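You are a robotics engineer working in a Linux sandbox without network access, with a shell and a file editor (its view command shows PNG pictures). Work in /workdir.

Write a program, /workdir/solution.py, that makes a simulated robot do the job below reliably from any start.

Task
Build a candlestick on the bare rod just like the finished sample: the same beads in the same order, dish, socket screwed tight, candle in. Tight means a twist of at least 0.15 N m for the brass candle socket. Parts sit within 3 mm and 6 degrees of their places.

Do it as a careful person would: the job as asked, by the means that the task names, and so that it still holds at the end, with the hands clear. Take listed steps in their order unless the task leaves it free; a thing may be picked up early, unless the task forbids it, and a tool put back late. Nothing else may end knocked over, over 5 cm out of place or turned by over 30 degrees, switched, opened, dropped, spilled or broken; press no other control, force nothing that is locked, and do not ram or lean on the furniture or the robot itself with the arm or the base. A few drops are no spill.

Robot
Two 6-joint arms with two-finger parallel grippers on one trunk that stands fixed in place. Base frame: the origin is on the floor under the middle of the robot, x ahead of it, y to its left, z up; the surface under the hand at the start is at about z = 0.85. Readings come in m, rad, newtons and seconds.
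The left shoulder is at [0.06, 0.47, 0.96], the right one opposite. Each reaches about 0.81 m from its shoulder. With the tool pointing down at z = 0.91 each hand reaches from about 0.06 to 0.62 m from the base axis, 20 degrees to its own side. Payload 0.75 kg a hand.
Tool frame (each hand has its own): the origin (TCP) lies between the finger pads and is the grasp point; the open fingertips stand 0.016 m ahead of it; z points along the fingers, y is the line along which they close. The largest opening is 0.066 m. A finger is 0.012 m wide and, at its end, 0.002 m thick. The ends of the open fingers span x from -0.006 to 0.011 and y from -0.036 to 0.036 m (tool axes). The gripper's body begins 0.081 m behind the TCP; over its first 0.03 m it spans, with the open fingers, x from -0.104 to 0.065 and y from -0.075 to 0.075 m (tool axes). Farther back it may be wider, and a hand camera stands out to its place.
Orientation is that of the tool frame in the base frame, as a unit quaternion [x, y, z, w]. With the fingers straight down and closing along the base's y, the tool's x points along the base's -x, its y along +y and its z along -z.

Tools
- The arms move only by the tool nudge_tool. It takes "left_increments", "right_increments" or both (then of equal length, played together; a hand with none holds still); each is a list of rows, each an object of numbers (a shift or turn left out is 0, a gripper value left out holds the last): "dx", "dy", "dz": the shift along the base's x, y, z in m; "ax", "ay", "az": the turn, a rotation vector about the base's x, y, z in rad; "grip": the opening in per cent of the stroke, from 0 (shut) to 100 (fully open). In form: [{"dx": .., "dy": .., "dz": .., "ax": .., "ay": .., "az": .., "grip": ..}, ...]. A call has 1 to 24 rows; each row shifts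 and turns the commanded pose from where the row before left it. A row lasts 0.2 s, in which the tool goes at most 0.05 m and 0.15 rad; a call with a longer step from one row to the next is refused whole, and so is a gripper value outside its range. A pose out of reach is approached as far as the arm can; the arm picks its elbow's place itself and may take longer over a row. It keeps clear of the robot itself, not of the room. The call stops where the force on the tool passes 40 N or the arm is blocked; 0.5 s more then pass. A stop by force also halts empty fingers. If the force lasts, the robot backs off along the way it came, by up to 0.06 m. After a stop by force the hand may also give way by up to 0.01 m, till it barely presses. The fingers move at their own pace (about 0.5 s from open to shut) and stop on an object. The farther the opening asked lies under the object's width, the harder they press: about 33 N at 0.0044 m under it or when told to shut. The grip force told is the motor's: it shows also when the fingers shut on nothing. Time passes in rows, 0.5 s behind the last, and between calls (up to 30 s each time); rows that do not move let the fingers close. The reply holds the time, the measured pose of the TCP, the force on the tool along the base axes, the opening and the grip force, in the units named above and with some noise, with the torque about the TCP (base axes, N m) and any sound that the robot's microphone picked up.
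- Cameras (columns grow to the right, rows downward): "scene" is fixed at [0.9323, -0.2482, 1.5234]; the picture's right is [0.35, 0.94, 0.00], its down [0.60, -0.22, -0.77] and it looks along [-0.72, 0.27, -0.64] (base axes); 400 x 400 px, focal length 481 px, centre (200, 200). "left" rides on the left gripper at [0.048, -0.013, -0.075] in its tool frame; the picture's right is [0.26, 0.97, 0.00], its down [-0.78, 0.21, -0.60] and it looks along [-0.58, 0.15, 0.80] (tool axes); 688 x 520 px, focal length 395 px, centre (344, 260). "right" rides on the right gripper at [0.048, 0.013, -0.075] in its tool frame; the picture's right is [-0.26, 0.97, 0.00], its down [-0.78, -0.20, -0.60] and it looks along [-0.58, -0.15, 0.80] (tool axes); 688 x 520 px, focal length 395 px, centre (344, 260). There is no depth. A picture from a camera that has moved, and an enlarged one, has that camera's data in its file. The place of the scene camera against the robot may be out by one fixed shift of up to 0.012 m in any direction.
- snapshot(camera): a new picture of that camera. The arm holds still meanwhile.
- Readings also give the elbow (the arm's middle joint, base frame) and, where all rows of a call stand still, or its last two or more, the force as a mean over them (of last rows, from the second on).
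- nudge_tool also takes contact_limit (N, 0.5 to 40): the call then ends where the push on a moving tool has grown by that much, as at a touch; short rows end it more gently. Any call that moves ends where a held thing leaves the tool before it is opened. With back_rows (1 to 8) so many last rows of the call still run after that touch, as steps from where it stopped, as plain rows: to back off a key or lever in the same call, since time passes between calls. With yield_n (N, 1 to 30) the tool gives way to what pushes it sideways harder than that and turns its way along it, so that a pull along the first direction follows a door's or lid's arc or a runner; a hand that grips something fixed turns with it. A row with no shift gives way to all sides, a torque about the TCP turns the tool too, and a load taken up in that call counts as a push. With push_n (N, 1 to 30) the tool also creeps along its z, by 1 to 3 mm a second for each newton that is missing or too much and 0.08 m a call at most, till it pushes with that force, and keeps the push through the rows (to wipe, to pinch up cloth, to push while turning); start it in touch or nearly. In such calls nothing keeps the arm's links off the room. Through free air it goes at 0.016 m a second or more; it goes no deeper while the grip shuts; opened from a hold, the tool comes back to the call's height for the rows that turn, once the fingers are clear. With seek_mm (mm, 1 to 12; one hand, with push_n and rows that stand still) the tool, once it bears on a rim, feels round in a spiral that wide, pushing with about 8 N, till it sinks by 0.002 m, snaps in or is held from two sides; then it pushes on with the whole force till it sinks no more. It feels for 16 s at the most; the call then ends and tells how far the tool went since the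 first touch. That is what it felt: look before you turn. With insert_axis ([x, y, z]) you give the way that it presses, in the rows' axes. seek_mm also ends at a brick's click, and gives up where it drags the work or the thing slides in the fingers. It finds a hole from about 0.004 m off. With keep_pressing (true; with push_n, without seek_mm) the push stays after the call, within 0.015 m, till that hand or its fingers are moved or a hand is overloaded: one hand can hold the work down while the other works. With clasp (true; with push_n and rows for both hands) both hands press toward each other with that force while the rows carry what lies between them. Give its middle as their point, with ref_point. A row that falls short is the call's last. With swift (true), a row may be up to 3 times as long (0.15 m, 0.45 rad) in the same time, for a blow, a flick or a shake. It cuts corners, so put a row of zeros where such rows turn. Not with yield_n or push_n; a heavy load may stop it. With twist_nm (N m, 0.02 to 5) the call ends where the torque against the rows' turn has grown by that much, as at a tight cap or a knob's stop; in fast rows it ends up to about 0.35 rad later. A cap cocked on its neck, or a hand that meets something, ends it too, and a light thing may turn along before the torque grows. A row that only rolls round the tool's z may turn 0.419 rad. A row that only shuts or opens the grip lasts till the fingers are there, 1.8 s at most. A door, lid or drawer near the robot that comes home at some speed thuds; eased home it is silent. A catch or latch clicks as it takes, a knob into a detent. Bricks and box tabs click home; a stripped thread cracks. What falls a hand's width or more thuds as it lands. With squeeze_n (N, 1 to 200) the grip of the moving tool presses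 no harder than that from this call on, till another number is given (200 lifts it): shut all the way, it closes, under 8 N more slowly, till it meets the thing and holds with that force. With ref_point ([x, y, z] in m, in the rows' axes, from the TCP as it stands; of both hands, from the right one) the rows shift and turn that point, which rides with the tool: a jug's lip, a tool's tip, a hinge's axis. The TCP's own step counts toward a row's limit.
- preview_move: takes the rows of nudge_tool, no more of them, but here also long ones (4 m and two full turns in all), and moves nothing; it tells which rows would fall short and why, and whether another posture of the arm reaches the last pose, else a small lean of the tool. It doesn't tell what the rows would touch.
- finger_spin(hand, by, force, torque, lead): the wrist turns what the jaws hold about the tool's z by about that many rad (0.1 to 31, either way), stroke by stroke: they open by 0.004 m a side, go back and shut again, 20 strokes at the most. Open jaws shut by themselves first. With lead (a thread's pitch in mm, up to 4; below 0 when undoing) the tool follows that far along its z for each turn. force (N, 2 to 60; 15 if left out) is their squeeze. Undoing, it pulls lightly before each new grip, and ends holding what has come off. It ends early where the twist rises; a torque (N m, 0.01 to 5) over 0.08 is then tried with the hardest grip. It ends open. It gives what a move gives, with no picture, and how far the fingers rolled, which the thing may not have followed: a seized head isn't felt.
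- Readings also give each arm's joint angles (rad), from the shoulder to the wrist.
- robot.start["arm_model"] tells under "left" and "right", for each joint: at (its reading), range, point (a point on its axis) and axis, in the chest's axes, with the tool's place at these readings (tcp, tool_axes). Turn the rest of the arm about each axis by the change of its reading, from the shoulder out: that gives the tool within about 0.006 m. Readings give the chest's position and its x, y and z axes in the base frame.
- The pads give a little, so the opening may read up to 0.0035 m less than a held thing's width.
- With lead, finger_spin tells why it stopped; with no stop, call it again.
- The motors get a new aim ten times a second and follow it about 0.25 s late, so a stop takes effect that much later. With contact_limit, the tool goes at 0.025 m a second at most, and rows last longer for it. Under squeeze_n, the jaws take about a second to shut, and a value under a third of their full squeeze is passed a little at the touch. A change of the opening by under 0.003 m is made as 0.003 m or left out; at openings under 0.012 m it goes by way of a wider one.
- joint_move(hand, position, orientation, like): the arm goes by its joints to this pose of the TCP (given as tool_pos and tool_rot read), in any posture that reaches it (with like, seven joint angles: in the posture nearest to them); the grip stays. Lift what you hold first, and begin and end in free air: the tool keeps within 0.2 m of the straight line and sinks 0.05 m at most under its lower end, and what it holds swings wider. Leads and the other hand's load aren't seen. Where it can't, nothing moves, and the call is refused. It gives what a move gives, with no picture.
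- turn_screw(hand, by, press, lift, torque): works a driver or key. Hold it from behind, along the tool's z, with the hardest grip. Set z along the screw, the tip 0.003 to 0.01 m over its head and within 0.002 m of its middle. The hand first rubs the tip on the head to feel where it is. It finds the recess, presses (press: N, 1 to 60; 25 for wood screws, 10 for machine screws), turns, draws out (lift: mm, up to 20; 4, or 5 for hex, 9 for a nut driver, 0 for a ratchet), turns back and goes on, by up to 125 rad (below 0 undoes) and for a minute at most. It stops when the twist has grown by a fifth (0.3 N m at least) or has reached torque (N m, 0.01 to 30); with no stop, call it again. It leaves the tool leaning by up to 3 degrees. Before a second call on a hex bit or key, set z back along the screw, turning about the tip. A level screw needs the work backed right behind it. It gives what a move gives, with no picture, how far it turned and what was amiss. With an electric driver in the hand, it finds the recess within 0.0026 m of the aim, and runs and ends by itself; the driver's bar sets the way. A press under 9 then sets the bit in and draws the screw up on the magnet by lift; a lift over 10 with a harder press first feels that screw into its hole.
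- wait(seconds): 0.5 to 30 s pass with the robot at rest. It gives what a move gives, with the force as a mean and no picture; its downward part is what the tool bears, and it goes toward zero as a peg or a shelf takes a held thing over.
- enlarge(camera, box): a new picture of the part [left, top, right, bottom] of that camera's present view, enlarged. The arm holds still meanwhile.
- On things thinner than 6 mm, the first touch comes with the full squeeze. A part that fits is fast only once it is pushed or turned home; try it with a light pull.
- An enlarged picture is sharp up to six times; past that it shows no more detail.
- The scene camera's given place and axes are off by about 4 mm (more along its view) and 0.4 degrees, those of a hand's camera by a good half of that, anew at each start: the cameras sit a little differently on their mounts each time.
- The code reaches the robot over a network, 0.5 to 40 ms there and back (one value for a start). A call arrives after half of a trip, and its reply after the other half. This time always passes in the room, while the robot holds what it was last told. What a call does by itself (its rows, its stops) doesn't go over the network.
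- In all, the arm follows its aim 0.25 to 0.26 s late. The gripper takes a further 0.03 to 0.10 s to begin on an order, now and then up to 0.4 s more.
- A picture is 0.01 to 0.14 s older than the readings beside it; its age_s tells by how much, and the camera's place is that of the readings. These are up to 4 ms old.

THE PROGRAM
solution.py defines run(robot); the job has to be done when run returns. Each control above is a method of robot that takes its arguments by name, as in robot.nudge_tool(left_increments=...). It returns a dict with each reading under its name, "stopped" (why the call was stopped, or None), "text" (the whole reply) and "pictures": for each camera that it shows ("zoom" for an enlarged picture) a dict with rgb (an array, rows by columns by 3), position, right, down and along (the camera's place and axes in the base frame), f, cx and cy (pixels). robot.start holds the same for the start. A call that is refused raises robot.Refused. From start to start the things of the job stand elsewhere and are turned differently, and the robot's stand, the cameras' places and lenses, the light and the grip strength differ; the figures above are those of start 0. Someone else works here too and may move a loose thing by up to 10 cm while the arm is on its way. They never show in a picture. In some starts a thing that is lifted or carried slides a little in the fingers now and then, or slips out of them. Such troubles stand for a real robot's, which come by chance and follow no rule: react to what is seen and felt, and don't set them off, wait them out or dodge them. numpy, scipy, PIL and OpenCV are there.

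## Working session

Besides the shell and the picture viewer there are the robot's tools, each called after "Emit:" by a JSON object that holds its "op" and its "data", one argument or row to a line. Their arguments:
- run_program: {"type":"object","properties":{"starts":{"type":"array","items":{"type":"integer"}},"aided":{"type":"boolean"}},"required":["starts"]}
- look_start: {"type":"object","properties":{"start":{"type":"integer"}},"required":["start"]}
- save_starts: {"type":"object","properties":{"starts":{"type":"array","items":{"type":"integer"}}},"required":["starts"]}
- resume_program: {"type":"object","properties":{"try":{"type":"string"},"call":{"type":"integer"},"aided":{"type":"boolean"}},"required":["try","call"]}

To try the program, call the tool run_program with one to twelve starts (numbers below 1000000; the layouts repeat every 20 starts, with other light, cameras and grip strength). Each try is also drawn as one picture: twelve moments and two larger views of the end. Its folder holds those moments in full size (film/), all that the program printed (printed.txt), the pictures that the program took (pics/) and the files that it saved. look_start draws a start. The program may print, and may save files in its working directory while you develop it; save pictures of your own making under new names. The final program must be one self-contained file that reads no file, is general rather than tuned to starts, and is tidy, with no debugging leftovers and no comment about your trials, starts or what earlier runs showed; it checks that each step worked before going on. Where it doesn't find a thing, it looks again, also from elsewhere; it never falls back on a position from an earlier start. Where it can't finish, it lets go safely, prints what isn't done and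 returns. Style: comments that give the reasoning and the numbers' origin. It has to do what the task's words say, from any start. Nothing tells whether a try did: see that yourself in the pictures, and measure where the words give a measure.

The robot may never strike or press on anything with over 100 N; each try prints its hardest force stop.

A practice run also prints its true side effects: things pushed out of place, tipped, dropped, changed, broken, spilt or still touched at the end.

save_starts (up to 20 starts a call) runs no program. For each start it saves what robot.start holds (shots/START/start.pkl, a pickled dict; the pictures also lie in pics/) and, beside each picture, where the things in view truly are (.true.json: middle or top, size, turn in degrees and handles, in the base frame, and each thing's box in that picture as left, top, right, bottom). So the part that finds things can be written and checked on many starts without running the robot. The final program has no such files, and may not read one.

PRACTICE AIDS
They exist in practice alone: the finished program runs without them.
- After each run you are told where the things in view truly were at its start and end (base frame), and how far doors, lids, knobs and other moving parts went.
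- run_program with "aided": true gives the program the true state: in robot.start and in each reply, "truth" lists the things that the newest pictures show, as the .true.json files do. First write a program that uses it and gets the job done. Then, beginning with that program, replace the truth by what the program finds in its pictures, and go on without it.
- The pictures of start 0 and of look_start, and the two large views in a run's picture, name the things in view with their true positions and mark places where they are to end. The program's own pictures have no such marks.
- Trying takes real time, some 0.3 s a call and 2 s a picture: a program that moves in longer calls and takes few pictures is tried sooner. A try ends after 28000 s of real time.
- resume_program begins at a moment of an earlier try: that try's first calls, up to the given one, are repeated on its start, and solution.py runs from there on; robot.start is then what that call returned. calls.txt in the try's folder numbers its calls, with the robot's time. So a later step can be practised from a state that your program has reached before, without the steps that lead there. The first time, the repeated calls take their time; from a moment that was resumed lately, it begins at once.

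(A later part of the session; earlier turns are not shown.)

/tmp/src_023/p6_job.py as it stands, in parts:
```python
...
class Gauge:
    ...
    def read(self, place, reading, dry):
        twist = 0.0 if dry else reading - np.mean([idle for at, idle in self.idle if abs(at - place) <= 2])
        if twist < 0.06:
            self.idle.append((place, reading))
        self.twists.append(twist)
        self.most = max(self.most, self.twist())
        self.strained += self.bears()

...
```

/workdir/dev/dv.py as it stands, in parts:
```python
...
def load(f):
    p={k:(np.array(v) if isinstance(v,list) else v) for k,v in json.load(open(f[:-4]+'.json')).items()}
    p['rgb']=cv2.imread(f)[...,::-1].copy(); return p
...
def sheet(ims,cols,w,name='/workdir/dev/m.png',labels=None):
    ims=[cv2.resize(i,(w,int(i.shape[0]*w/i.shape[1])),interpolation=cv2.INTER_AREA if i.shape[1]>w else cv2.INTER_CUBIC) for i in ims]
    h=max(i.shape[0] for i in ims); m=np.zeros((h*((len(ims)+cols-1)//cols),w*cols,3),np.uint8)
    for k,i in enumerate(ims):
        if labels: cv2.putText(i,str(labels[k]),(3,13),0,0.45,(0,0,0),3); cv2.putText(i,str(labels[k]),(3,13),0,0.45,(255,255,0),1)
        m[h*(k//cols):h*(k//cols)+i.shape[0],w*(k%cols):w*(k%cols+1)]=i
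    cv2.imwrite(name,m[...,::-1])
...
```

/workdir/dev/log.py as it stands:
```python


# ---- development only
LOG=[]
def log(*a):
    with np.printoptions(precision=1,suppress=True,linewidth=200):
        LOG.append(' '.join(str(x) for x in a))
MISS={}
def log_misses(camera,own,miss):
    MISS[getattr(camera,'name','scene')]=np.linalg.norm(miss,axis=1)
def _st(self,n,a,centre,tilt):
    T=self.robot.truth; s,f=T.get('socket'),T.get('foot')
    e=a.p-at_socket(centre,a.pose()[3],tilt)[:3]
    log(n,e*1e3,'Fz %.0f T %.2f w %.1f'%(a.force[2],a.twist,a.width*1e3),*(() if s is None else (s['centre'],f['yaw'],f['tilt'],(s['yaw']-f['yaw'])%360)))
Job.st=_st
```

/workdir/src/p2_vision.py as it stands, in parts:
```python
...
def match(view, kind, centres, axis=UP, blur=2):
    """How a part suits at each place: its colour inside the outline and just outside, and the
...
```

Emit:
{"op": "save_starts", "data": {
  "starts": [40,41,42,43,44,45,46,47,48,49,50,51,52,53,54,55,56,57,58,59]
}}

```text
shots/40: start.pkl, pics/000_scene.true.json, pics/000_right.true.json, pics/000_left.true.json
shots/41: start.pkl, pics/000_scene.true.json, pics/000_right.true.json, pics/000_left.true.json
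shots/42: start.pkl, pics/000_scene.true.json, pics/000_right.true.json, pics/000_left.true.json
shots/43: start.pkl, pics/000_scene.true.json, pics/000_right.true.json, pics/000_left.true.json
shots/44: start.pkl, pics/000_scene.true.json, pics/000_right.true.json, pics/000_left.true.json
shots/45: start.pkl, pics/000_scene.true.json, pics/000_right.true.json, pics/000_left.true.json
shots/46: start.pkl, pics/000_scene.true.json, pics/000_right.true.json, pics/000_left.true.json
shots/47: start.pkl, pics/000_scene.true.json, pics/000_right.true.json, pics/000_left.true.json
shots/48: start.pkl, pics/000_scene.true.json, pics/000_right.true.json, pics/000_left.true.json
shots/49: start.pkl, pics/000_scene.true.json, pics/000_right.true.json, pics/000_left.true.json
shots/50: start.pkl, pics/000_scene.true.json, pics/000_right.true.json, pics/000_left.true.json
shots/51: start.pkl, pics/000_scene.true.json, pics/000_right.true.json, pics/000_left.true.json
shots/52: start.pkl, pics/000_scene.true.json, pics/000_right.true.json, pics/000_left.true.json
shots/53: start.pkl, pics/000_scene.true.json, pics/000_right.true.json, pics/000_left.true.json
shots/54: start.pkl, pics/000_scene.true.json, pics/000_right.true.json, pics/000_left.true.json
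shots/55: start.pkl, pics/000_scene.true.json, pics/000_right.true.json, pics/000_left.true.json
shots/56: start.pkl, pics/000_scene.true.json, pics/000_right.true.json, pics/000_left.true.json
shots/57: start.pkl, pics/000_scene.true.json, pics/000_right.true.json, pics/000_left.true.json
shots/58: start.pkl, pics/000_scene.true.json, pics/000_right.true.json, pics/000_left.true.json
shots/59: start.pkl, pics/000_scene.true.json, pics/000_right.true.json, pics/000_left.true.json
```

```bash
cd /workdir; cat > dev/k6.py <<'E'
exec(open('/workdir/dev/dv.py').read())
ims=[];lab=[];n=0
for s in sorted(int(d) for d in os.listdir('/workdir/shots')):
    j=json.load(open(f'/workdir/shots/{s}/pics/000_scene.json')); a=np.array(j['along']); p=np.array(j['position'])
    el,az=np.degrees(np.arcsin(-a[2])),np.degrees(np.arctan2(a[1],-a[0])); d=np.linalg.norm(p-[.4,0,.87]); n+=1
    if not(30<el<58 and -3<az<42 and j['f']/d>400):
        print(s,np.round(p*100),'el %.0f az %.0f f %.0f px/m %.0f'%(el,az,j['f'],j['f']/d)); ims.append(cv2.imread(f'/workdir/shots/{s}/pics/000_scene.png')[...,::-1]); lab.append(s)
print(len(ims),'of',n)
sheet(ims,5,330,labels=lab)
E
python3 dev/k6.py
```

```text
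9 [ 78. -34. 176.] el 55 az 30 f 396 px/m 386
14 [106. -29. 161.] el 41 az 16 f 372 px/m 362
49 [ 86. -25. 172.] el 50 az 19 f 342 px/m 342
56 [-28. -17. 149.] el 35 az 173 f 432 px/m 463
403 [107. -70. 181.] el 45 az 44 f 550 px/m 405
20010 [-32. -23. 142.] el 31 az 165 f 442 px/m 476
80616 [ 76. -54. 161.] el 50 az 50 f 479 px/m 486
7 of 80
```

View /workdir/dev/m.png

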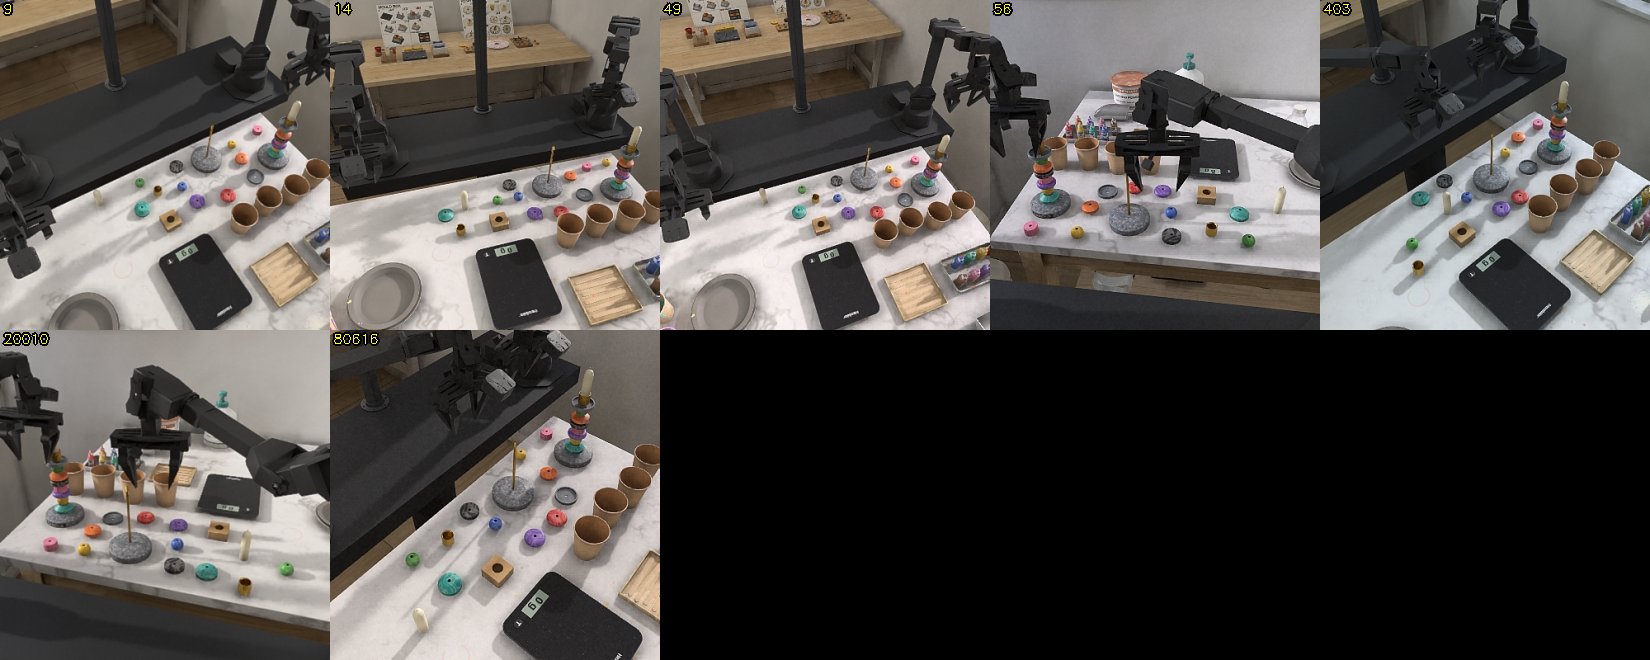

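```bash
cd /workdir; python3 - <<'E'
import glob,re,collections
C=collections.defaultdict(list)
for f in sorted(glob.glob('/workdir/runs/02[3-69]_*/log.txt')):
    kind=None; cur=[]
    for l in open(f):
        if l.startswith('pick'): kind=l.split()[1]
        m=re.match(r'   part sup (\S+) seen (\S+) top sup (\S+) seen (\S+)',l)
        if m:
            cur.append([float(x) for x in m.groups()])
            if len(cur)==2:
                C[kind].append([c[3] if min(c[0],c[2])>.55 else 0 for c in cur]); cur=[]
import numpy as np
for k,v in C.items():
    v=np.array(v); print(k,len(v),'hand',np.sort(v[:,0])[:5],'scene',np.sort(v[:,1])[:8],'max',np.sort(v.max(1))[:4])
E
sed -n '/def aim/,/def carrying/p;/def mount/,/# --- screwing/p' src/p6_job.py | grep -v '#DEV'
```

```text
teal 30 hand [0.36 0.43 0.44 0.46 0.56] scene [0.79 0.8  0.8  0.8  0.81 0.84 0.88 0.91] max [0.79 0.8  0.8  0.8 ]
yellow 30 hand [0.77 0.8  0.81 0.83 0.84] scene [0.   0.71 0.73 0.77 0.79 0.82 0.9  0.92] max [0.88 0.88 0.89 0.9 ]
purple 30 hand [0.59 0.59 0.69 0.69 0.69] scene [0.74 0.78 0.84 0.84 0.85 0.86 0.87 0.88] max [0.74 0.84 0.84 0.86]
pink 30 hand [0.52 0.55 0.56 0.66 0.69] scene [0.74 0.74 0.76 0.78 0.8  0.89 0.91 0.94] max [0.74 0.74 0.78 0.89]
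black 30 hand [0.49 0.57 0.6  0.61 0.61] scene [0.69 0.72 0.74 0.74 0.77 0.81 0.84 0.88] max [0.74 0.74 0.76 0.76]
orange 30 hand [0.65 0.74 0.74 0.76 0.77] scene [0.61 0.61 0.64 0.67 0.74 0.75 0.75 0.83] max [0.77 0.8  0.83 0.89]
green 30 hand [0.64 0.65 0.69 0.73 0.73] scene [0.65 0.69 0.7  0.76 0.82 0.84 0.85 0.85] max [0.88 0.88 0.96 0.98]
dish 30 hand [0.8  0.96 1.   1.   1.  ] scene [0.   0.   0.   0.1  0.43 0.44 0.49 0.68] max [1. 1. 1. 1.]
socket 30 hand [1. 1. 1. 1. 1.] scene [0.   0.29 0.53 0.54 0.56 0.59 0.71 0.73] max [1. 1. 1. 1.]
candle 30 hand [0.05 0.06 0.07 0.07 0.09] scene [0.75 0.75 0.76 0.76 0.77 0.77 0.78 0.78] max [0.75 0.75 0.76 0.76]
    def aim(self, arm):
        """Measures the held part against the candlestick's top, and returns where that is for this arm.

        Each camera sees both, so its own errors drop out; one supplies the depth that the other lacks.
        """
        room, load = self.room, arm.load
        view, part = self.see_load(arm)
        view.block(arm.p + load.points() @ arm.R.T, 3)
        pairs = [(part, room.fit_top(view, room.top()))]
        top = pairs[0][1].centre if pairs[0][1].support > 0.55 else room.top()
        view = room.hide_arms(room.scene.look_at(column(*top[:2], 0.03, part.centre[2] + 0.03, FOOT_TOP)))
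        part = self.fit_load(arm, view, 0.002, 0.03)
        view.block(arm.p + load.points() @ arm.R.T, 3)
        pairs.append((part, room.fit_top(view, top)))
        held = pairs[0][0].centre
        pairs = [(a, b) for a, b in pairs if min(a.support, b.support) > 0.55 and b.seen > 0.25]
        if not pairs:
            raise Lost("the candlestick isn't where it was")
        # Where it was last seen counts too, as good to 2 mm: the candle hides the socket from the hand.
        top = held - fuse([a.centre - b.centre for a, b in pairs] + [held - room.top()],
                          [(a.doubt + b.doubt)[:3, :3] for a, b in pairs] + [0.002 ** 2 * np.eye(3)])
        room.foot.centre[:2] = top[:2]
        return top

    def carrying(self, arm, centre, axis=UP):
    def mount(self, arm):
        """Puts the load on the rod, or into the socket, and lets go."""
        room, shape, kind, grip = self.room, arm.load.shape, arm.load.kind, arm.grip_tilt()
        half, gap = shape.height / 2 * UP, hover_gap(shape, grip) * UP
        merit, pose = self.at_rod(arm, kind, grip)
        if merit == -np.inf:
            self.put_away(arm)
            raise Setback("this hand doesn't reach the rod")
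        self.go(arm, pose)
        # If two tries fail, the cameras err: it feels about, first along their line of sight.
        for aside in ((0, 0), (0, 0), (1, 0), (-1, 0), (0, 1), (0, -1)):
            self.carry(arm, room.top() + half + gap, near=0.003)
            touching = self.aim(arm) + half + about(2, pose[3]) @ np.r_[aside, 0] * 0.0025
            if self.enter(arm, touching, 0.0025 if kind == "socket" else 0.003):
                break
        else:
            raise Setback("it doesn't go on")
        # It would have sunk just as well if the candlestick had been taken from under it.
        foot = room.follow_foot(room.overview(), room.foot, room.level(), room.sample)
        if flat(foot.centre - room.foot.centre) > 0.008:
            raise Lost("the candlestick has been moved")
        if kind == "socket":
            self.start_thread(arm, touching)
        elif self.lower(arm, touching, self.depth_for(kind, grip) - 0.002) < 0.005:
            raise Setback("it sticks")
        if kind == "candle":
            arm.sink(0.004)
            arm.press(7)
            arm.press(0)
        self.let_go(arm, away=0.05)

    # --- screwing
```

```bash
cd /workdir; wc -l src/*.py; cat src/p6_job.py
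```

```text
    14 src/p0_head.py
   133 src/p1_parts.py
   280 src/p2_vision.py
   384 src/p3_arm.py
   151 src/p4_plan.py
   470 src/p5_room.py
   790 src/p6_job.py
    15 src/p7_run.py
  2237 total


# ----------------------------------------------------------------------------------------
# The job.
# ----------------------------------------------------------------------------------------

# Out of the fixed camera's way, with the fingertips higher than the sample.
PARK = {"left": np.array([0.21, 0.36, 1.14, -0.4, 0]), "right": np.array([0.23, -0.38, 1.14, 0.4, 0])}
FINGER_FRONT = 0.0093           # the fingertips reach this far along the tool's x
SWINGS = np.arange(-1.35, 1.36, 0.15)       # yaws that are tried, against the arm's own heading
# A grip is named by the hand's tilt when the part is upright. The first suits best; more tilt
# reaches farther. A toppled candle or socket needs the hand nearly level, or has to be turned round first.
GRIPS = (0.6, 0.45, 0.3, 0.7, 0.8)
TOPPLED_GRIPS = (1.1, 1.25, 1.4, 1.55, 1.9, 2.2, -1.0, -1.3)
TIGHT = 0.15                    # N m, as the task asks
# The foot turns along at about that twist, so one hand holds it down (N). The other presses only to
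# follow the thread, since that uses up its fingers' hold (11 to 18 N); alone it has to press more.
FOOT_PRESS, THREAD_PRESS, LONE_PRESS = 12, 2.5, 4
FOOT_JAWS = 0.05                # two fingertips this far apart keep the foot from spinning about them
BODY = 0.081                    # the gripper's body begins this far behind the TCP


def hold_offset(shape, tilt):
    """Where the TCP lies from an upright part's middle: ahead and up.

    The fingers meet a round part on an upright line, and cover most of it when their lowest
    corner lies on that line. They keep 1.8 mm over the table.
    """
    x = FINGER_FRONT * np.clip(tilt / 0.5, 0, 1)
    lowest = TIP * np.cos(tilt) + FINGER_FRONT * np.maximum(np.sin(tilt), 0)
    return x * np.cos(tilt) - TIP * np.sin(tilt), lowest + max(0.0018, shape.grip - 0.007) - shape.height / 2


def holding(shape, centre, yaw, tilt):
    """The poses in which the hand holds an upright part whose middle is at `centre`."""
    yaw, tilt = np.broadcast_arrays(yaw, tilt)
    ahead, up = hold_offset(shape, tilt)
    return np.stack([centre[0] + ahead * np.cos(yaw), centre[1] + ahead * np.sin(yaw), centre[2] + up, yaw, tilt], -1)


def grasps(arm, thing, grip):
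    """The poses in which an arm could take a thing off the table with this grip."""
    if thing.upright():
        return holding(thing.shape, thing.centre, arm.heading(thing.centre) + SWINGS, grip)
    poses = []
    for axis, sense in itertools.product([thing.axis, -thing.axis][:1 + thing.shape.reversible], (1, -1)):
        lean = angle(axis, UP)
        if thing.kind in BEADS and lean < 1.7:      # set down within 0.45 rad of upright, a bead rights itself
            lean = min(lean, 1.25)
        yaw, tilt = arm.facing(thing.centre, np.arctan2(sense * axis[1], sense * axis[0])), grip - sense * lean
        middle = thing.centre + (thing.shape.grip - thing.shape.height / 2) * axis
        poses.append(np.r_[middle - tool_axes(yaw, tilt) @ [0.004, 0, TIP - 0.007], yaw, tilt])    # 7 mm past its axis
    return np.array(poses)


def moved(poses, back=0.0, up=0.0, away=0.0):
    """Poses drawn back along the fingers, lifted, and drawn away on the level."""
    poses = np.array(poses, float)
    yaw, tilt = poses[..., 3], poses[..., 4]
    level = away + back * np.sin(tilt)
    poses[..., :3] += np.stack([-level * np.cos(yaw), -level * np.sin(yaw), up + back * np.cos(tilt)], -1)
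    return poses


def place_and_axes(pose):
    return pose[:3], tool_axes(pose[3], pose[4])


def hover_gap(shape, tilt):
    """The gap under a held part at which both cameras see the rod's tip 8 mm clear of it."""
    ahead, up = hold_offset(shape, tilt)
    x, _, z = CAMERA_PLACE["left"]
    behind, above = x * np.cos(tilt) - z * np.sin(tilt) - ahead, up - x * np.sin(tilt) - z * np.cos(tilt)
    r, height = shape.profile.T
    hidden = np.max((above - height) * behind / (behind - r)) - above - shape.height / 2
    hidden_from_afar = np.max(0.85 * r - height) - shape.height / 2     # the fixed camera looks down at 40 degrees
    return 0.008 + max(hidden, hidden_from_afar)


def at_socket(centre, yaw, tilt):
    """The poses for screwing: no table is in the way, so tilted fingers can reach up to 5 mm deeper."""
    return moved(holding(SHAPES["socket"], centre, yaw, tilt), away=-0.001 - 0.004 * min(tilt / 0.6, 1))


def on_foot(centre, yaws):
    """The poses in which the fingertips rest on the foot, midway between its rim and the lowest bead.

    At a tilt of 0.95 the gripper's body passes the dish, and its camera the table, by over 15 mm.
    """
    tilts = np.full(len(yaws), 0.95)
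    tips = np.c_[centre[0] - 0.035 * np.cos(yaws), centre[1] - 0.035 * np.sin(yaws), 0 * yaws + TABLE + 0.019]
    return np.c_[tips - tool_axes(yaws, tilts) @ [FINGER_FRONT, 0, TIP], yaws, tilts]


def name_of(kind):
    return kind + " bead" if kind in BEADS else kind


def jaw_width(shape):
    """The opening in which a part has 10 mm on each side, as far as the hand opens."""
    return min(OPEN, 2 * shape.radius + 0.02)


def holds(arm, shape):
    """Whether the opening suits the part; it may read 3.5 mm less than the part's width."""
    return -0.005 < arm.width - 2 * shape.radius < 0.002


class Gauge:
    """Tells from the wrist's readings how hard the socket resists.

    They hold the joints' friction, which is the same at the same place of each stroke.
    """

    NOISE = 0.028               # N m, the scatter of readings while nothing resists
    BEARING, PROOF = 0.02, TIGHT + 0.01     # the friction itself is known to about 0.01 N m

    def __init__(self):
        self.readings = []      # of the present stroke: the angle in it, and the reading
        self.idle = []          # the same, from strokes in which nothing resisted

    def twist(self):
        """The twist that is sure: the best mean of a run of readings, less three times its noise."""
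        if not self.idle:
            return 0
        twists = [reading - np.mean([idle for at, idle in self.idle if abs(at - place) < 0.5])
                  for place, reading in self.readings]
        self.twists = twists  #DEV
        return max(np.mean(twists[i:j]) - 3 * self.NOISE / np.sqrt(j - i)
                   for i, j in itertools.combinations(range(len(twists) + 1), 2))


class Job:
    def __init__(self, robot):
        self.robot, self.room = robot, Room(robot)
        self.arms = self.room.arms
        self.parked = []
        self.to_do = ["beads", "dish", "socket", "candle"]
        self.failures = 0       # how often a held part has failed to go on
        self.twist = None       # the least that the socket has been tightened with

    # --- getting about

    def way_to(self, arm, goal):
        """Over the rod if possible, since the candlestick may be moved while the hand is on its way."""
        below = TIP + 0.01 if arm.load is None else 0.008 + np.max(-(arm.load.points() @ arm.R.T)[:, 2])
        for floor in (ROD_TOP + below, TABLE + 0.09):
            way = find_way(arm, arm.pose(), goal, cloud_of(arm), self.room.obstacles(), floor)
            if way is not None:
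                return way
            log("   no way over", floor)  #DEV
        raise Setback("there is no free way")

    def go(self, arm, goal):
        if arm.other is not self.room.steadier:
            self.park(arm.other)
        way = self.way_to(arm, goal)
        self.parked = [other for other in self.parked if other is not arm]
        travel(arm, way)

    def park(self, arm):
        if arm not in self.parked:
            travel(arm, self.way_to(arm, PARK[arm.name]))
            self.parked.append(arm)

    def clear_view(self):
        """Nothing is known yet, so the hands rise over everything before they draw back."""
        for arm in self.arms:
            here = arm.pose()
            travel(arm, [here, np.r_[here[:2], 1.15, here[3:]], PARK[arm.name]])
        self.parked = list(self.arms)

    def free_poses(self, arm, z, swing, tilt):
        """Poses at a height with room all round; `swing` is the hand's yaw against the arm's."""
        places = grid(np.arange(0.16, 0.5, 0.02), np.arange(-0.44, 0.45, 0.02), [z])
        poses = np.c_[places, arm.heading(places) + swing, np.full(len(places), tilt)]
        poses = poses[reach_margin(arm, poses) > 0.015]
        return poses[clearance(arm, poses, hand_points(OPEN), self.room.obstacles()) > 0.035]

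    # --- looking

    def views(self):
        """Views of the table, ever more troublesome: the fixed camera's, then the hands' from above."""
        yield self.room.overview()
        for arm in self.arms:
            self.park(arm)
        yield self.room.overview()
        unseen = grid(np.arange(0.2, 0.65, 0.03), np.arange(-0.55, 0.56, 0.03), [TABLE])
        for arm, swing in itertools.product(self.arms, (0, 0.7, -0.7)):
            poses = self.free_poses(arm, SAMPLE_TOP + 0.035, swing, 0.15)
            if len(poses):
                seen, distance = arm.would_see(poses, unseen)
                best = np.argmax(np.sum(seen / distance, axis=1))
                unseen = unseen[~seen[best] | (distance[best] > 0.4)]
                self.go(arm, poses[best])
                yield arm.look()

    def find_foot(self, level, other):
        for view in self.views():
            foot = self.room.find_foot(view, level, other)
            if foot:
                return foot
        raise GiveUp("a candlestick can't be found")

    def survey(self):
        self.room.sample = self.find_foot(STACK_TOP, None)
        self.room.foot = self.find_foot(FOOT_TOP, self.room.sample)
        self.room.survey()

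    def locate(self, kind):
        """Finds where a part has got to: True on the candlestick, False on the table."""
        if any(self.room.shows_seated(arm.look(), kind) for arm in self.arms if arm not in self.parked):
            return True
        for count, view in enumerate(self.views()):
            if self.room.shows_seated(view, kind):
                return True
            if count and self.room.find_part(view, kind, fallen=True):      # in the first, a hand may hide it
                return False
        raise GiveUp("the %s can't be found" % name_of(kind))

    def learn_errors(self, arm):
        """Looks at the beads from poses that differ in every joint, to find the arm's errors."""
        been = []
        for z, swing, tilt in ((1.08, 0, 0), (1.06, -0.7, 0.3), (0.98, -0.5, 0.6), (1.06, 0.1, 0.6),
                               (0.99, 0.7, 0.3), (0.98, 0.3, 0)):
            poses = self.free_poses(arm, z, swing, tilt)
            beads = [thing.centre for thing in self.room.things.values() if thing.kind in BEADS]
            seen, distance = arm.would_see(poses, np.array(beads))
            merit = np.sqrt(np.sum(seen * np.minimum(1, 0.2 / distance), axis=1))
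            for pose in been:
                merit -= 0.5 * np.exp(-np.sum((poses - pose)[:, :2] ** 2, axis=1) / 0.1 ** 2)
            been.append(poses[np.argmax(merit)])
            self.go(arm, been[-1])
            self.room.observe(arm.look(), BEADS)
            log("cal", arm.name, been[-1] * 1e3, "miss", np.median(MISS.get(arm.name, 0)).round(2), arm.errors[:6] * 1e3)  #DEV
        arm.calibrated = self.room.scene.calibrated = True

    def read_order(self, foot):
        """The beads on a candlestick, read from the side by the nearer hand."""
        points = np.array([np.r_[foot.centre[:2], z] for z in np.linspace(FOOT_TOP, STACK_TOP, 8)])
        arm = min(self.arms, key=lambda arm: flat(arm.shoulder - foot.centre))
        for swing in (0, 0.4, -0.4):
            poses = np.vstack([self.free_poses(arm, z, swing, 0.65) for z in (0.98, 1.01)])
            seen, distance = arm.would_see(poses, points)
            self.go(arm, poses[np.argmax(seen.sum(axis=1) - 10 * np.abs(distance.mean(axis=1) - 0.22))])
            order = read_beads(arm.look(), foot.centre)
            log("order", order)  #DEV
            if order:
                return order
        raise Setback("the order of the beads can't be read")

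    # --- choosing arm and posture

    def best_pose(self, arm, stages, cloud, others, least_reach):
        """Of some moves, each given by its stages, the merit and first pose of that with the most room."""
        reach = np.min([reach_margin(arm, stage) for stage in stages], axis=0)
        gap = np.min([clearance(arm, stage, cloud, others) for stage in stages], axis=0)
        swing = np.abs(stages[0][:, 3] - arm.heading(stages[0]))
        # 15 mm of room and 30 mm of spare reach are plenty; 3 mm of room cover the calibration's error.
        merit = np.minimum(gap / 0.015, 1) + 0.5 * np.minimum(reach / 0.03, 1) - 0.2 * swing
        merit[(gap < 0.003) | (reach < least_reach)] = -np.inf
        return merit.max(), stages[0][np.argmax(merit)]

    def at_table(self, arm, thing, grip):
        """The merit and the pose with which an arm can take a thing, or set it down."""
        poses = grasps(arm, thing, grip)
        poses = poses[(poses[:, 4] > -0.5) & (poses[:, 4] < 0.85)]      # else the gripper's body nears the table
        if not len(poses):
            return -np.inf, None
        stages = [moved(poses, back=back) for back in (0, 0.015, 0.03, 0.05)] + [moved(poses, up=0.04)]
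        cloud = hand_points(jaw_width(thing.shape))
        return self.best_pose(arm, stages, cloud, self.room.obstacles(without=thing), 0.006)

    def at_rod(self, arm, kind, grip):
        """The merit and the pose from which an arm can put a part on the candlestick."""
        room, shape = self.room, SHAPES[kind]
        if not -0.1 < grip < 1.7:
            return -np.inf, None
        poses = holding(shape, room.top() + shape.height / 2 * UP, arm.heading(room.top()) + SWINGS, grip)
        low = moved(poses, up=-self.depth_for(kind, grip))
        stages = [moved(poses, up=hover_gap(shape, grip) + 0.005), low, moved(low, away=0.05)]
        return self.best_pose(arm, stages, hand_points(jaw_width(shape)), room.obstacles(without=room.foot), 0.01)

    def depth_for(self, kind, grip):
        """How far below the top the hand takes a part: to its seat, or till the rod nears the palm."""
        shape = SHAPES[kind]
        seat = self.room.top()[2] - self.room.seat(kind)[2] + shape.height / 2
        # A level hand has the rod beside its palm, but its camera hangs toward the table.
        palm = (BODY - 0.012) / np.cos(grip) if grip < 0.9 else 0.05
        return min(seat, palm + hold_offset(shape, grip)[1] + shape.height / 2)

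    def best_carry(self, thing, at_goal):
        """The merit, arm, grip and first pose of the best way to take a thing to a goal."""
        ways = []
        for arm, grip in itertools.product(self.arms, GRIPS if thing.upright() else GRIPS + TOPPLED_GRIPS):
< truncated lines 306-525 >
...ose[3]) @ np.r_[aside, 0] * 0.0025
            if self.enter(arm, touching, 0.0025 if kind == "socket" else 0.003):
                break
        else:
            raise Setback("it doesn't go on")
        # It would have sunk just as well if the candlestick had been taken from under it.
        foot = room.follow_foot(room.overview(), room.foot, room.level(), room.sample)
        if flat(foot.centre - room.foot.centre) > 0.008:
            raise Lost("the candlestick has been moved")
        if kind == "socket":
            self.start_thread(arm, touching)
        elif self.lower(arm, touching, self.depth_for(kind, grip) - 0.002) < 0.005:
            raise Setback("it sticks")
        if kind == "candle":
            arm.sink(0.004)
            arm.press(7)
            log("   candle", (arm.p + arm.R @ arm.load.centre - touching) * 1e3, arm.force)  #DEV
            arm.press(0)
        self.let_go(arm, away=0.05)

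    # --- screwing

    def swing_range(self, arm, centre, tilt):
        """How far to either side of the arm's own heading the hand can go round the socket."""
        ends, cloud = [], hand_points(jaw_width(SHAPES["socket"]))
        for side in (1, -1):
            swings = side * np.arange(0, 1.45, 0.1)
            poses = at_socket(centre, arm.heading(centre) + swings, tilt)
            gaps = clearance(arm, poses, cloud, self.room.obstacles(without=self.room.foot))
            free = (reach_margin(arm, poses) > 0.015) & (gaps > 0.015)
            ends.append(swings[max(np.cumprod(free).sum() - 1, 0)])
        return ends

    def go_round(self, arm, centre, tilt, swing):
        """Takes the open hand round the socket's axis."""
        turned = wrap(arm.heading(centre) + swing - arm.pose()[3])
        poses = at_socket(centre, arm.pose()[3] + np.linspace(0, turned, int(abs(turned) / 0.14) + 2)[1:], tilt)
        arm.through(poses[:, :3], tool_axes(poses[:, 3], poses[:, 4]))

    def stroke(self, arm, centre, angles):
        """The joint angles that turn the hand clockwise by these angles about an upright axis.

        They are played as they are. Steering by the readings would fight the thread, and
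        tip or lift the candlestick. An upright hand only rolls, so that no other joint jolts it.
        """
        R = about(2, -angles)
        plan = np.unwrap(arm.read_joints(centre + R @ (arm.p - centre), R @ arm.R), axis=0)
        return plan if abs(arm.pose()[4]) > 0.07 else np.outer(angles, np.eye(6)[5])

    def start_thread(self, arm, touching):
        """A first part of a turn, so that the socket is caught before it is let go."""
        centre = arm.p + arm.R @ arm.load.centre
        angle = arm.pose()[3] - arm.heading(centre) - self.swing_range(arm, centre, arm.pose()[4])[1]
        plan = self.stroke(arm, centre, np.arange(0, max(angle, 0.1) + 0.05, 0.1))
        arm.press(THREAD_PRESS)
        arm.follow(plan[1:] - plan[0], 0.003, bound=True)
        depth = touching[2] - self.see_load(arm)[1].centre[2]       # it may have slid in the fingers instead
        log("   socket depth %.1f" % (depth * 1e3), "turned %.1f" % angle, arm.force)  #DEV
        arm.press(0)
        if depth < 0.002:
            raise Setback("the thread doesn't take")
        self.room.socket_level = SOCKET_LOOSE

    def see_socket(self, arm, guess):
        """Measures where the socket is on the rod, in a narrow search and a wide one."""
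        view = arm.look()
        fits = [fit_part(view, "socket", guess, UP, (off, off, off / 2), 0.006, 1.5 * off) for off in (0.003, 0.008)]
        fit = max(fits, key=lambda fit: fit.support)
        log("  socket sup %.2f seen %.2f" % (fit.support, fit.seen), (fit.centre - guess) * 1e3, fit.centre * 1e3)  #DEV
        if fit.support < 0.55:
            raise Lost("the socket isn't where it was")
        self.room.foot.centre[:2] = fit.centre[:2]
        self.room.socket_level = np.clip(fit.centre[2] - SHAPES["socket"].height / 2, SOCKET_HOME, SOCKET_LOOSE)
        return fit.centre

    def turn_socket(self, arm, centre, angle, step, gauge, enough=np.inf):
        """One stroke, with a reading after each step, till the twist is `enough`; tells whether it came to bear.

        Fingers that slip round the socket soon roll off it, and would drag it along.
        """
        angles = np.linspace(0, angle, 3 * round(angle / step) + 1)     # three rows a step
        plan, width = self.stroke(arm, centre, angles), arm.width
        gauge.readings = []
        row = []  #DEV
        for at in range(3, len(plan), 3):
            arm.follow(plan[at - 2:at + 1] - plan[at - 3], step / 100, bound=True)
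            gauge.readings.append((angles[at], arm.twist))
            slipping = arm.width < width - 0.0006       # the reading moves in steps of up to 0.4 mm
            gauge.twist(); row.append((100 * (gauge.twists[-1] if gauge.idle else arm.twist), arm.force[2]))  #DEV
            if slipping or gauge.twist() > enough:
                break
        log("  twist/Fz", " | ".join(" ".join("%.0f" % x for x in c) for c in zip(*row)), "sure %.3f" % gauge.twist(), "slipping" * bool(slipping))  #DEV
        self.st("  end", arm, centre, arm.pose()[4])  #DEV
        return slipping or gauge.twist() > gauge.BEARING

    def tighten(self, arm, centre, tilt, first, last):
        """Turns stroke by stroke till two of them prove the socket tight; returns its place, and the surest twist."""
        room, shape, gauge = self.room, SHAPES["socket"], Gauge()
        self.go_round(arm, centre, tilt, first)
        self.turn_socket(arm, centre, first - last, 0.3, gauge)     # open fingers show the joints' own friction
        twists = []             # of the strokes since it began to bear
        for _ in range(int(50 / (first - last)) + 12):              # six turns are 38 rad; the rest is for slip
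            if not twists:
                gauge.idle += gauge.readings
            self.go_round(arm, centre, tilt, first)
            centre = self.see_socket(arm, centre)
            low = room.socket_level < SOCKET_HOME + 0.0018          # the camera's height is good to about 1 mm
            arm.settle(*place_and_axes(at_socket(centre, arm.heading(centre) + first, tilt)), near=0.001, height=0.0015)
            arm.grip(0, squeeze_n=200)
            if not holds(arm, shape):
                raise Setback("the fingers missed the socket")
            in_hand = arm.R.T @ (centre - arm.p)
            if not (twists and room.steadier):
                arm.press(THREAD_PRESS if room.steadier else LONE_PRESS)
            if twists:          # short, slow strokes with many readings, and all of the fingers' hold for the twist
                bears = self.turn_socket(arm, centre, min(0.5, first - last), 0.04, gauge, gauge.PROOF)
            else:
                enough = gauge.BEARING if low else np.inf
                bears = self.turn_socket(arm, centre, first - last, 0.3, gauge, enough) and low
            centre = np.r_[(arm.p + arm.R @ in_hand)[:2], centre[2]]
            if arm.push:
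                arm.press(0)
            arm.grip(jaw_width(shape))
            twists = twists + [gauge.twist()] if bears else []
            # It is tight 0.5 rad after it begins to bear; weak fingers slip, and need several grips for that.
            if sum(twist > gauge.PROOF for twist in twists) == 2 or len(twists) > 9:
                return centre, max(twists)
        raise Setback("the socket doesn't come to bear")

    def steady(self, arm):
        """Has a hand hold the foot down, if it can get at it."""
        room = self.room
        poses = on_foot(room.foot.centre, arm.heading(room.foot.centre) + SWINGS)
        stages = [moved(poses, back=back) for back in (0, 0.03, 0.06)]
        merit, pose = self.best_pose(arm, stages, hand_points(FOOT_JAWS), room.obstacles(without=room.foot), 0.006)
        log("steady", arm.name, "merit %.2f swing %.2f" % (merit, pose[3] - arm.heading(pose)))  #DEV
        if merit == -np.inf:
            return
        self.go(arm, moved(pose, back=0.06))
        arm.grip(FOOT_JAWS)
        if room.check() > 0.008:
            raise Setback("things have been moved")
        view = arm.look(); view.block(column(*room.foot.centre[:2], 0.025, ROD_TOP, FOOT_TOP)); fit = fit_part(view, "foot", room.foot.centre, UP, 0.004, 0.01, 0.006); log("   foot sup %.2f seen %.2f" % (fit.support, fit.seen), (fit.centre - room.foot.centre) * 1e3, arm.q * 100)  #DEV
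        for back in (0.02, 0):
            self.reach_to(arm, moved(pose, back=back, up=0.005), 0.002)
        arm.sink(arm.p[2] - pose[2] + 0.001)
        log("   touch", (arm.p - pose[:3]) * 1e3, arm.force)  #DEV
        arm.press(FOOT_PRESS)
        log("   pressed", (arm.p - pose[:3]) * 1e3, arm.force); self.st("   ", arm, room.seat("socket"), 0)  #DEV
        if np.linalg.norm(arm.p - pose[:3]) > 0.009:    # beside the foot they would sink by 19 mm
            raise Setback("the fingers missed the foot")
        room.steadier = arm

    def screwing_posture(self, arms):
        """The arm and tilt that give the longest stroke, and its ends. An upright hand turns most truly."""
        postures = [(arm, tilt, self.swing_range(arm, self.room.seat("socket"), tilt))
                    for arm in arms for tilt in np.arange(0, 0.8, 0.15)]
        return max(postures, key=lambda posture: np.ptp(posture[2]) - 1.5 * posture[1])

    def screw(self):
        """One hand holds the foot while the other screws the socket home."""
        room, shape = self.room, SHAPES["socket"]
        arm = self.screwing_posture(self.arms)[0]
        self.steady(arm.other)
        _, tilt, (first, last) = self.screwing_posture([arm])
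        log("screw", arm.name, "tilt %.2f" % tilt, "%.1f %.1f" % (first, last))  #DEV
        if first - last < 0.4:
            raise GiveUp("no hand can turn the socket")
        centre, retreat = room.seat("socket"), {"away": 0.04} if tilt > 0.4 else {"back": 0.04}
        self.go(arm, moved(at_socket(centre, arm.heading(centre), tilt), **retreat))
        arm.grip(jaw_width(shape))
        centre = self.see_socket(arm, centre)
        self.reach_to(arm, at_socket(centre, arm.heading(centre), tilt), 0.002)
        centre, twist = self.tighten(arm, centre, tilt, first, last)
        self.see_socket(arm, centre)
        arm.straight(*place_and_axes(moved(arm.pose(), **retreat)), step=0.01)
        if room.steadier:
            log("   steadier", room.steadier.p * 1e3, room.steadier.force)  #DEV
            self.back_off(room.steadier)
        log("SCREWED %.3f level %.1f" % (twist, (room.socket_level - SOCKET_HOME) * 1e3))  #DEV
        if room.socket_level > SOCKET_HOME + 0.0018:
            raise Setback("the socket doesn't go down")
        # The sure twist lies up to 0.05 N m under the true one, so less than this can't be tight.
        if twist < TIGHT - 0.05:
            raise Setback("the socket doesn't get tight")
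        room.socket_level, self.twist = SOCKET_HOME, twist

    # --- the steps, and what to do when one fails

    def holder(self):
        return next((arm for arm in self.arms if arm.load), None)

    def back_off(self, arm):
        """Gets a hand clear from wherever it has been left."""
        if arm is self.room.steadier:           # the other hand is above it, and goes first
            self.park(arm.other)
            self.room.steadier = None
        arm.rest()
        if arm.push:
            arm.press(0)
        at_rod = flat(arm.p - self.room.foot.centre) < 0.035 if self.room.foot else False
        if arm.load and holds(arm, arm.load.shape):
            lowest = np.min((arm.p + arm.load.points() @ arm.R.T)[:, 2])
            lift = (self.room.top()[2] if at_rod else TABLE + 0.02) + 0.015 - lowest
            if lift > 0:
                arm.straight(arm.p + lift * UP, step=0.005)
            return
        arm.load = None
        arm.grip(min(OPEN, arm.width + 0.02) if arm.width > 0.005 else 0.04)
        if at_rod or arm.p[2] < TABLE + 0.05:
            level = at_rod and (arm.pose()[4] > 0.4 or arm.p[2] < ROD_TOP)
            arm.straight(*place_and_axes(moved(arm.pose(), **{"away" if level else "back": 0.05})), step=0.01)

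    def clear_hands(self):
        for arm in sorted(self.arms, key=lambda arm: arm is self.room.steadier):
            for _ in range(3 * (arm not in self.parked)):
                with contextlib.suppress(Setback):
                    self.back_off(arm)
                    break

    def persist(self, step, *arguments, tries=3):
        """Does a step, and begins it anew after a setback."""
        lost = False
        for _ in range(tries):
            try:
                if lost:
                    self.room.foot = self.find_foot(self.room.level(), self.room.sample)
                return step(*arguments)
            except Setback as setback:
                log("SETBACK", step.__name__, arguments[:1], setback, self.robot.n)  #DEV
                print("Setback: %s." % setback)
                reason, lost = str(setback), isinstance(setback, Lost)
                self.clear_hands()
        raise GiveUp(reason)

    def put_on(self, kind):
        """Brings a part to its place from wherever it is, and sees that it sits there."""
        room = self.room
        room.check()
        if self.holder():
            self.failures += 1
            if self.failures % 3 == 0:          # a new grip may do better
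                self.put_away(self.holder())
        if self.holder() or kind in room.things or not self.locate(kind):
            room.built = [other for other in room.built if other != kind]
            self.mount(self.holder() or self.fetch(kind))
            if not self.locate(kind):
                raise Setback("it has fallen off")
        if kind not in room.built:
            room.built.append(kind)
        if kind == "socket":
            self.screw()
        log("DONE", kind, self.robot.n, self.robot.clock)  #DEV

    def build(self):
        self.persist(self.clear_view)
        self.persist(self.survey)
        for arm in self.arms[::-1]:
            self.persist(self.learn_errors, arm)
        self.persist(self.survey)
        self.to_do = self.persist(self.read_order, self.room.sample) + self.to_do[1:]
        for kind in self.to_do:                 # a part that isn't known can't be kept clear of
            if kind not in self.room.things:
                self.persist(self.locate, kind)
        while self.to_do:
            self.persist(self.put_on, self.to_do[0], tries=10)
            print("The %s is in place." % name_of(self.to_do.pop(0)))

    def wind_up(self):
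        """Puts down what is still held, and takes the hands out of the way."""
        for arm in sorted(self.arms, key=lambda arm: arm.load is None):
            with contextlib.suppress(GiveUp):
                if arm.load:
                    self.persist(self.put_away, arm)
            with contextlib.suppress(GiveUp):
                self.persist(self.park, arm)
```

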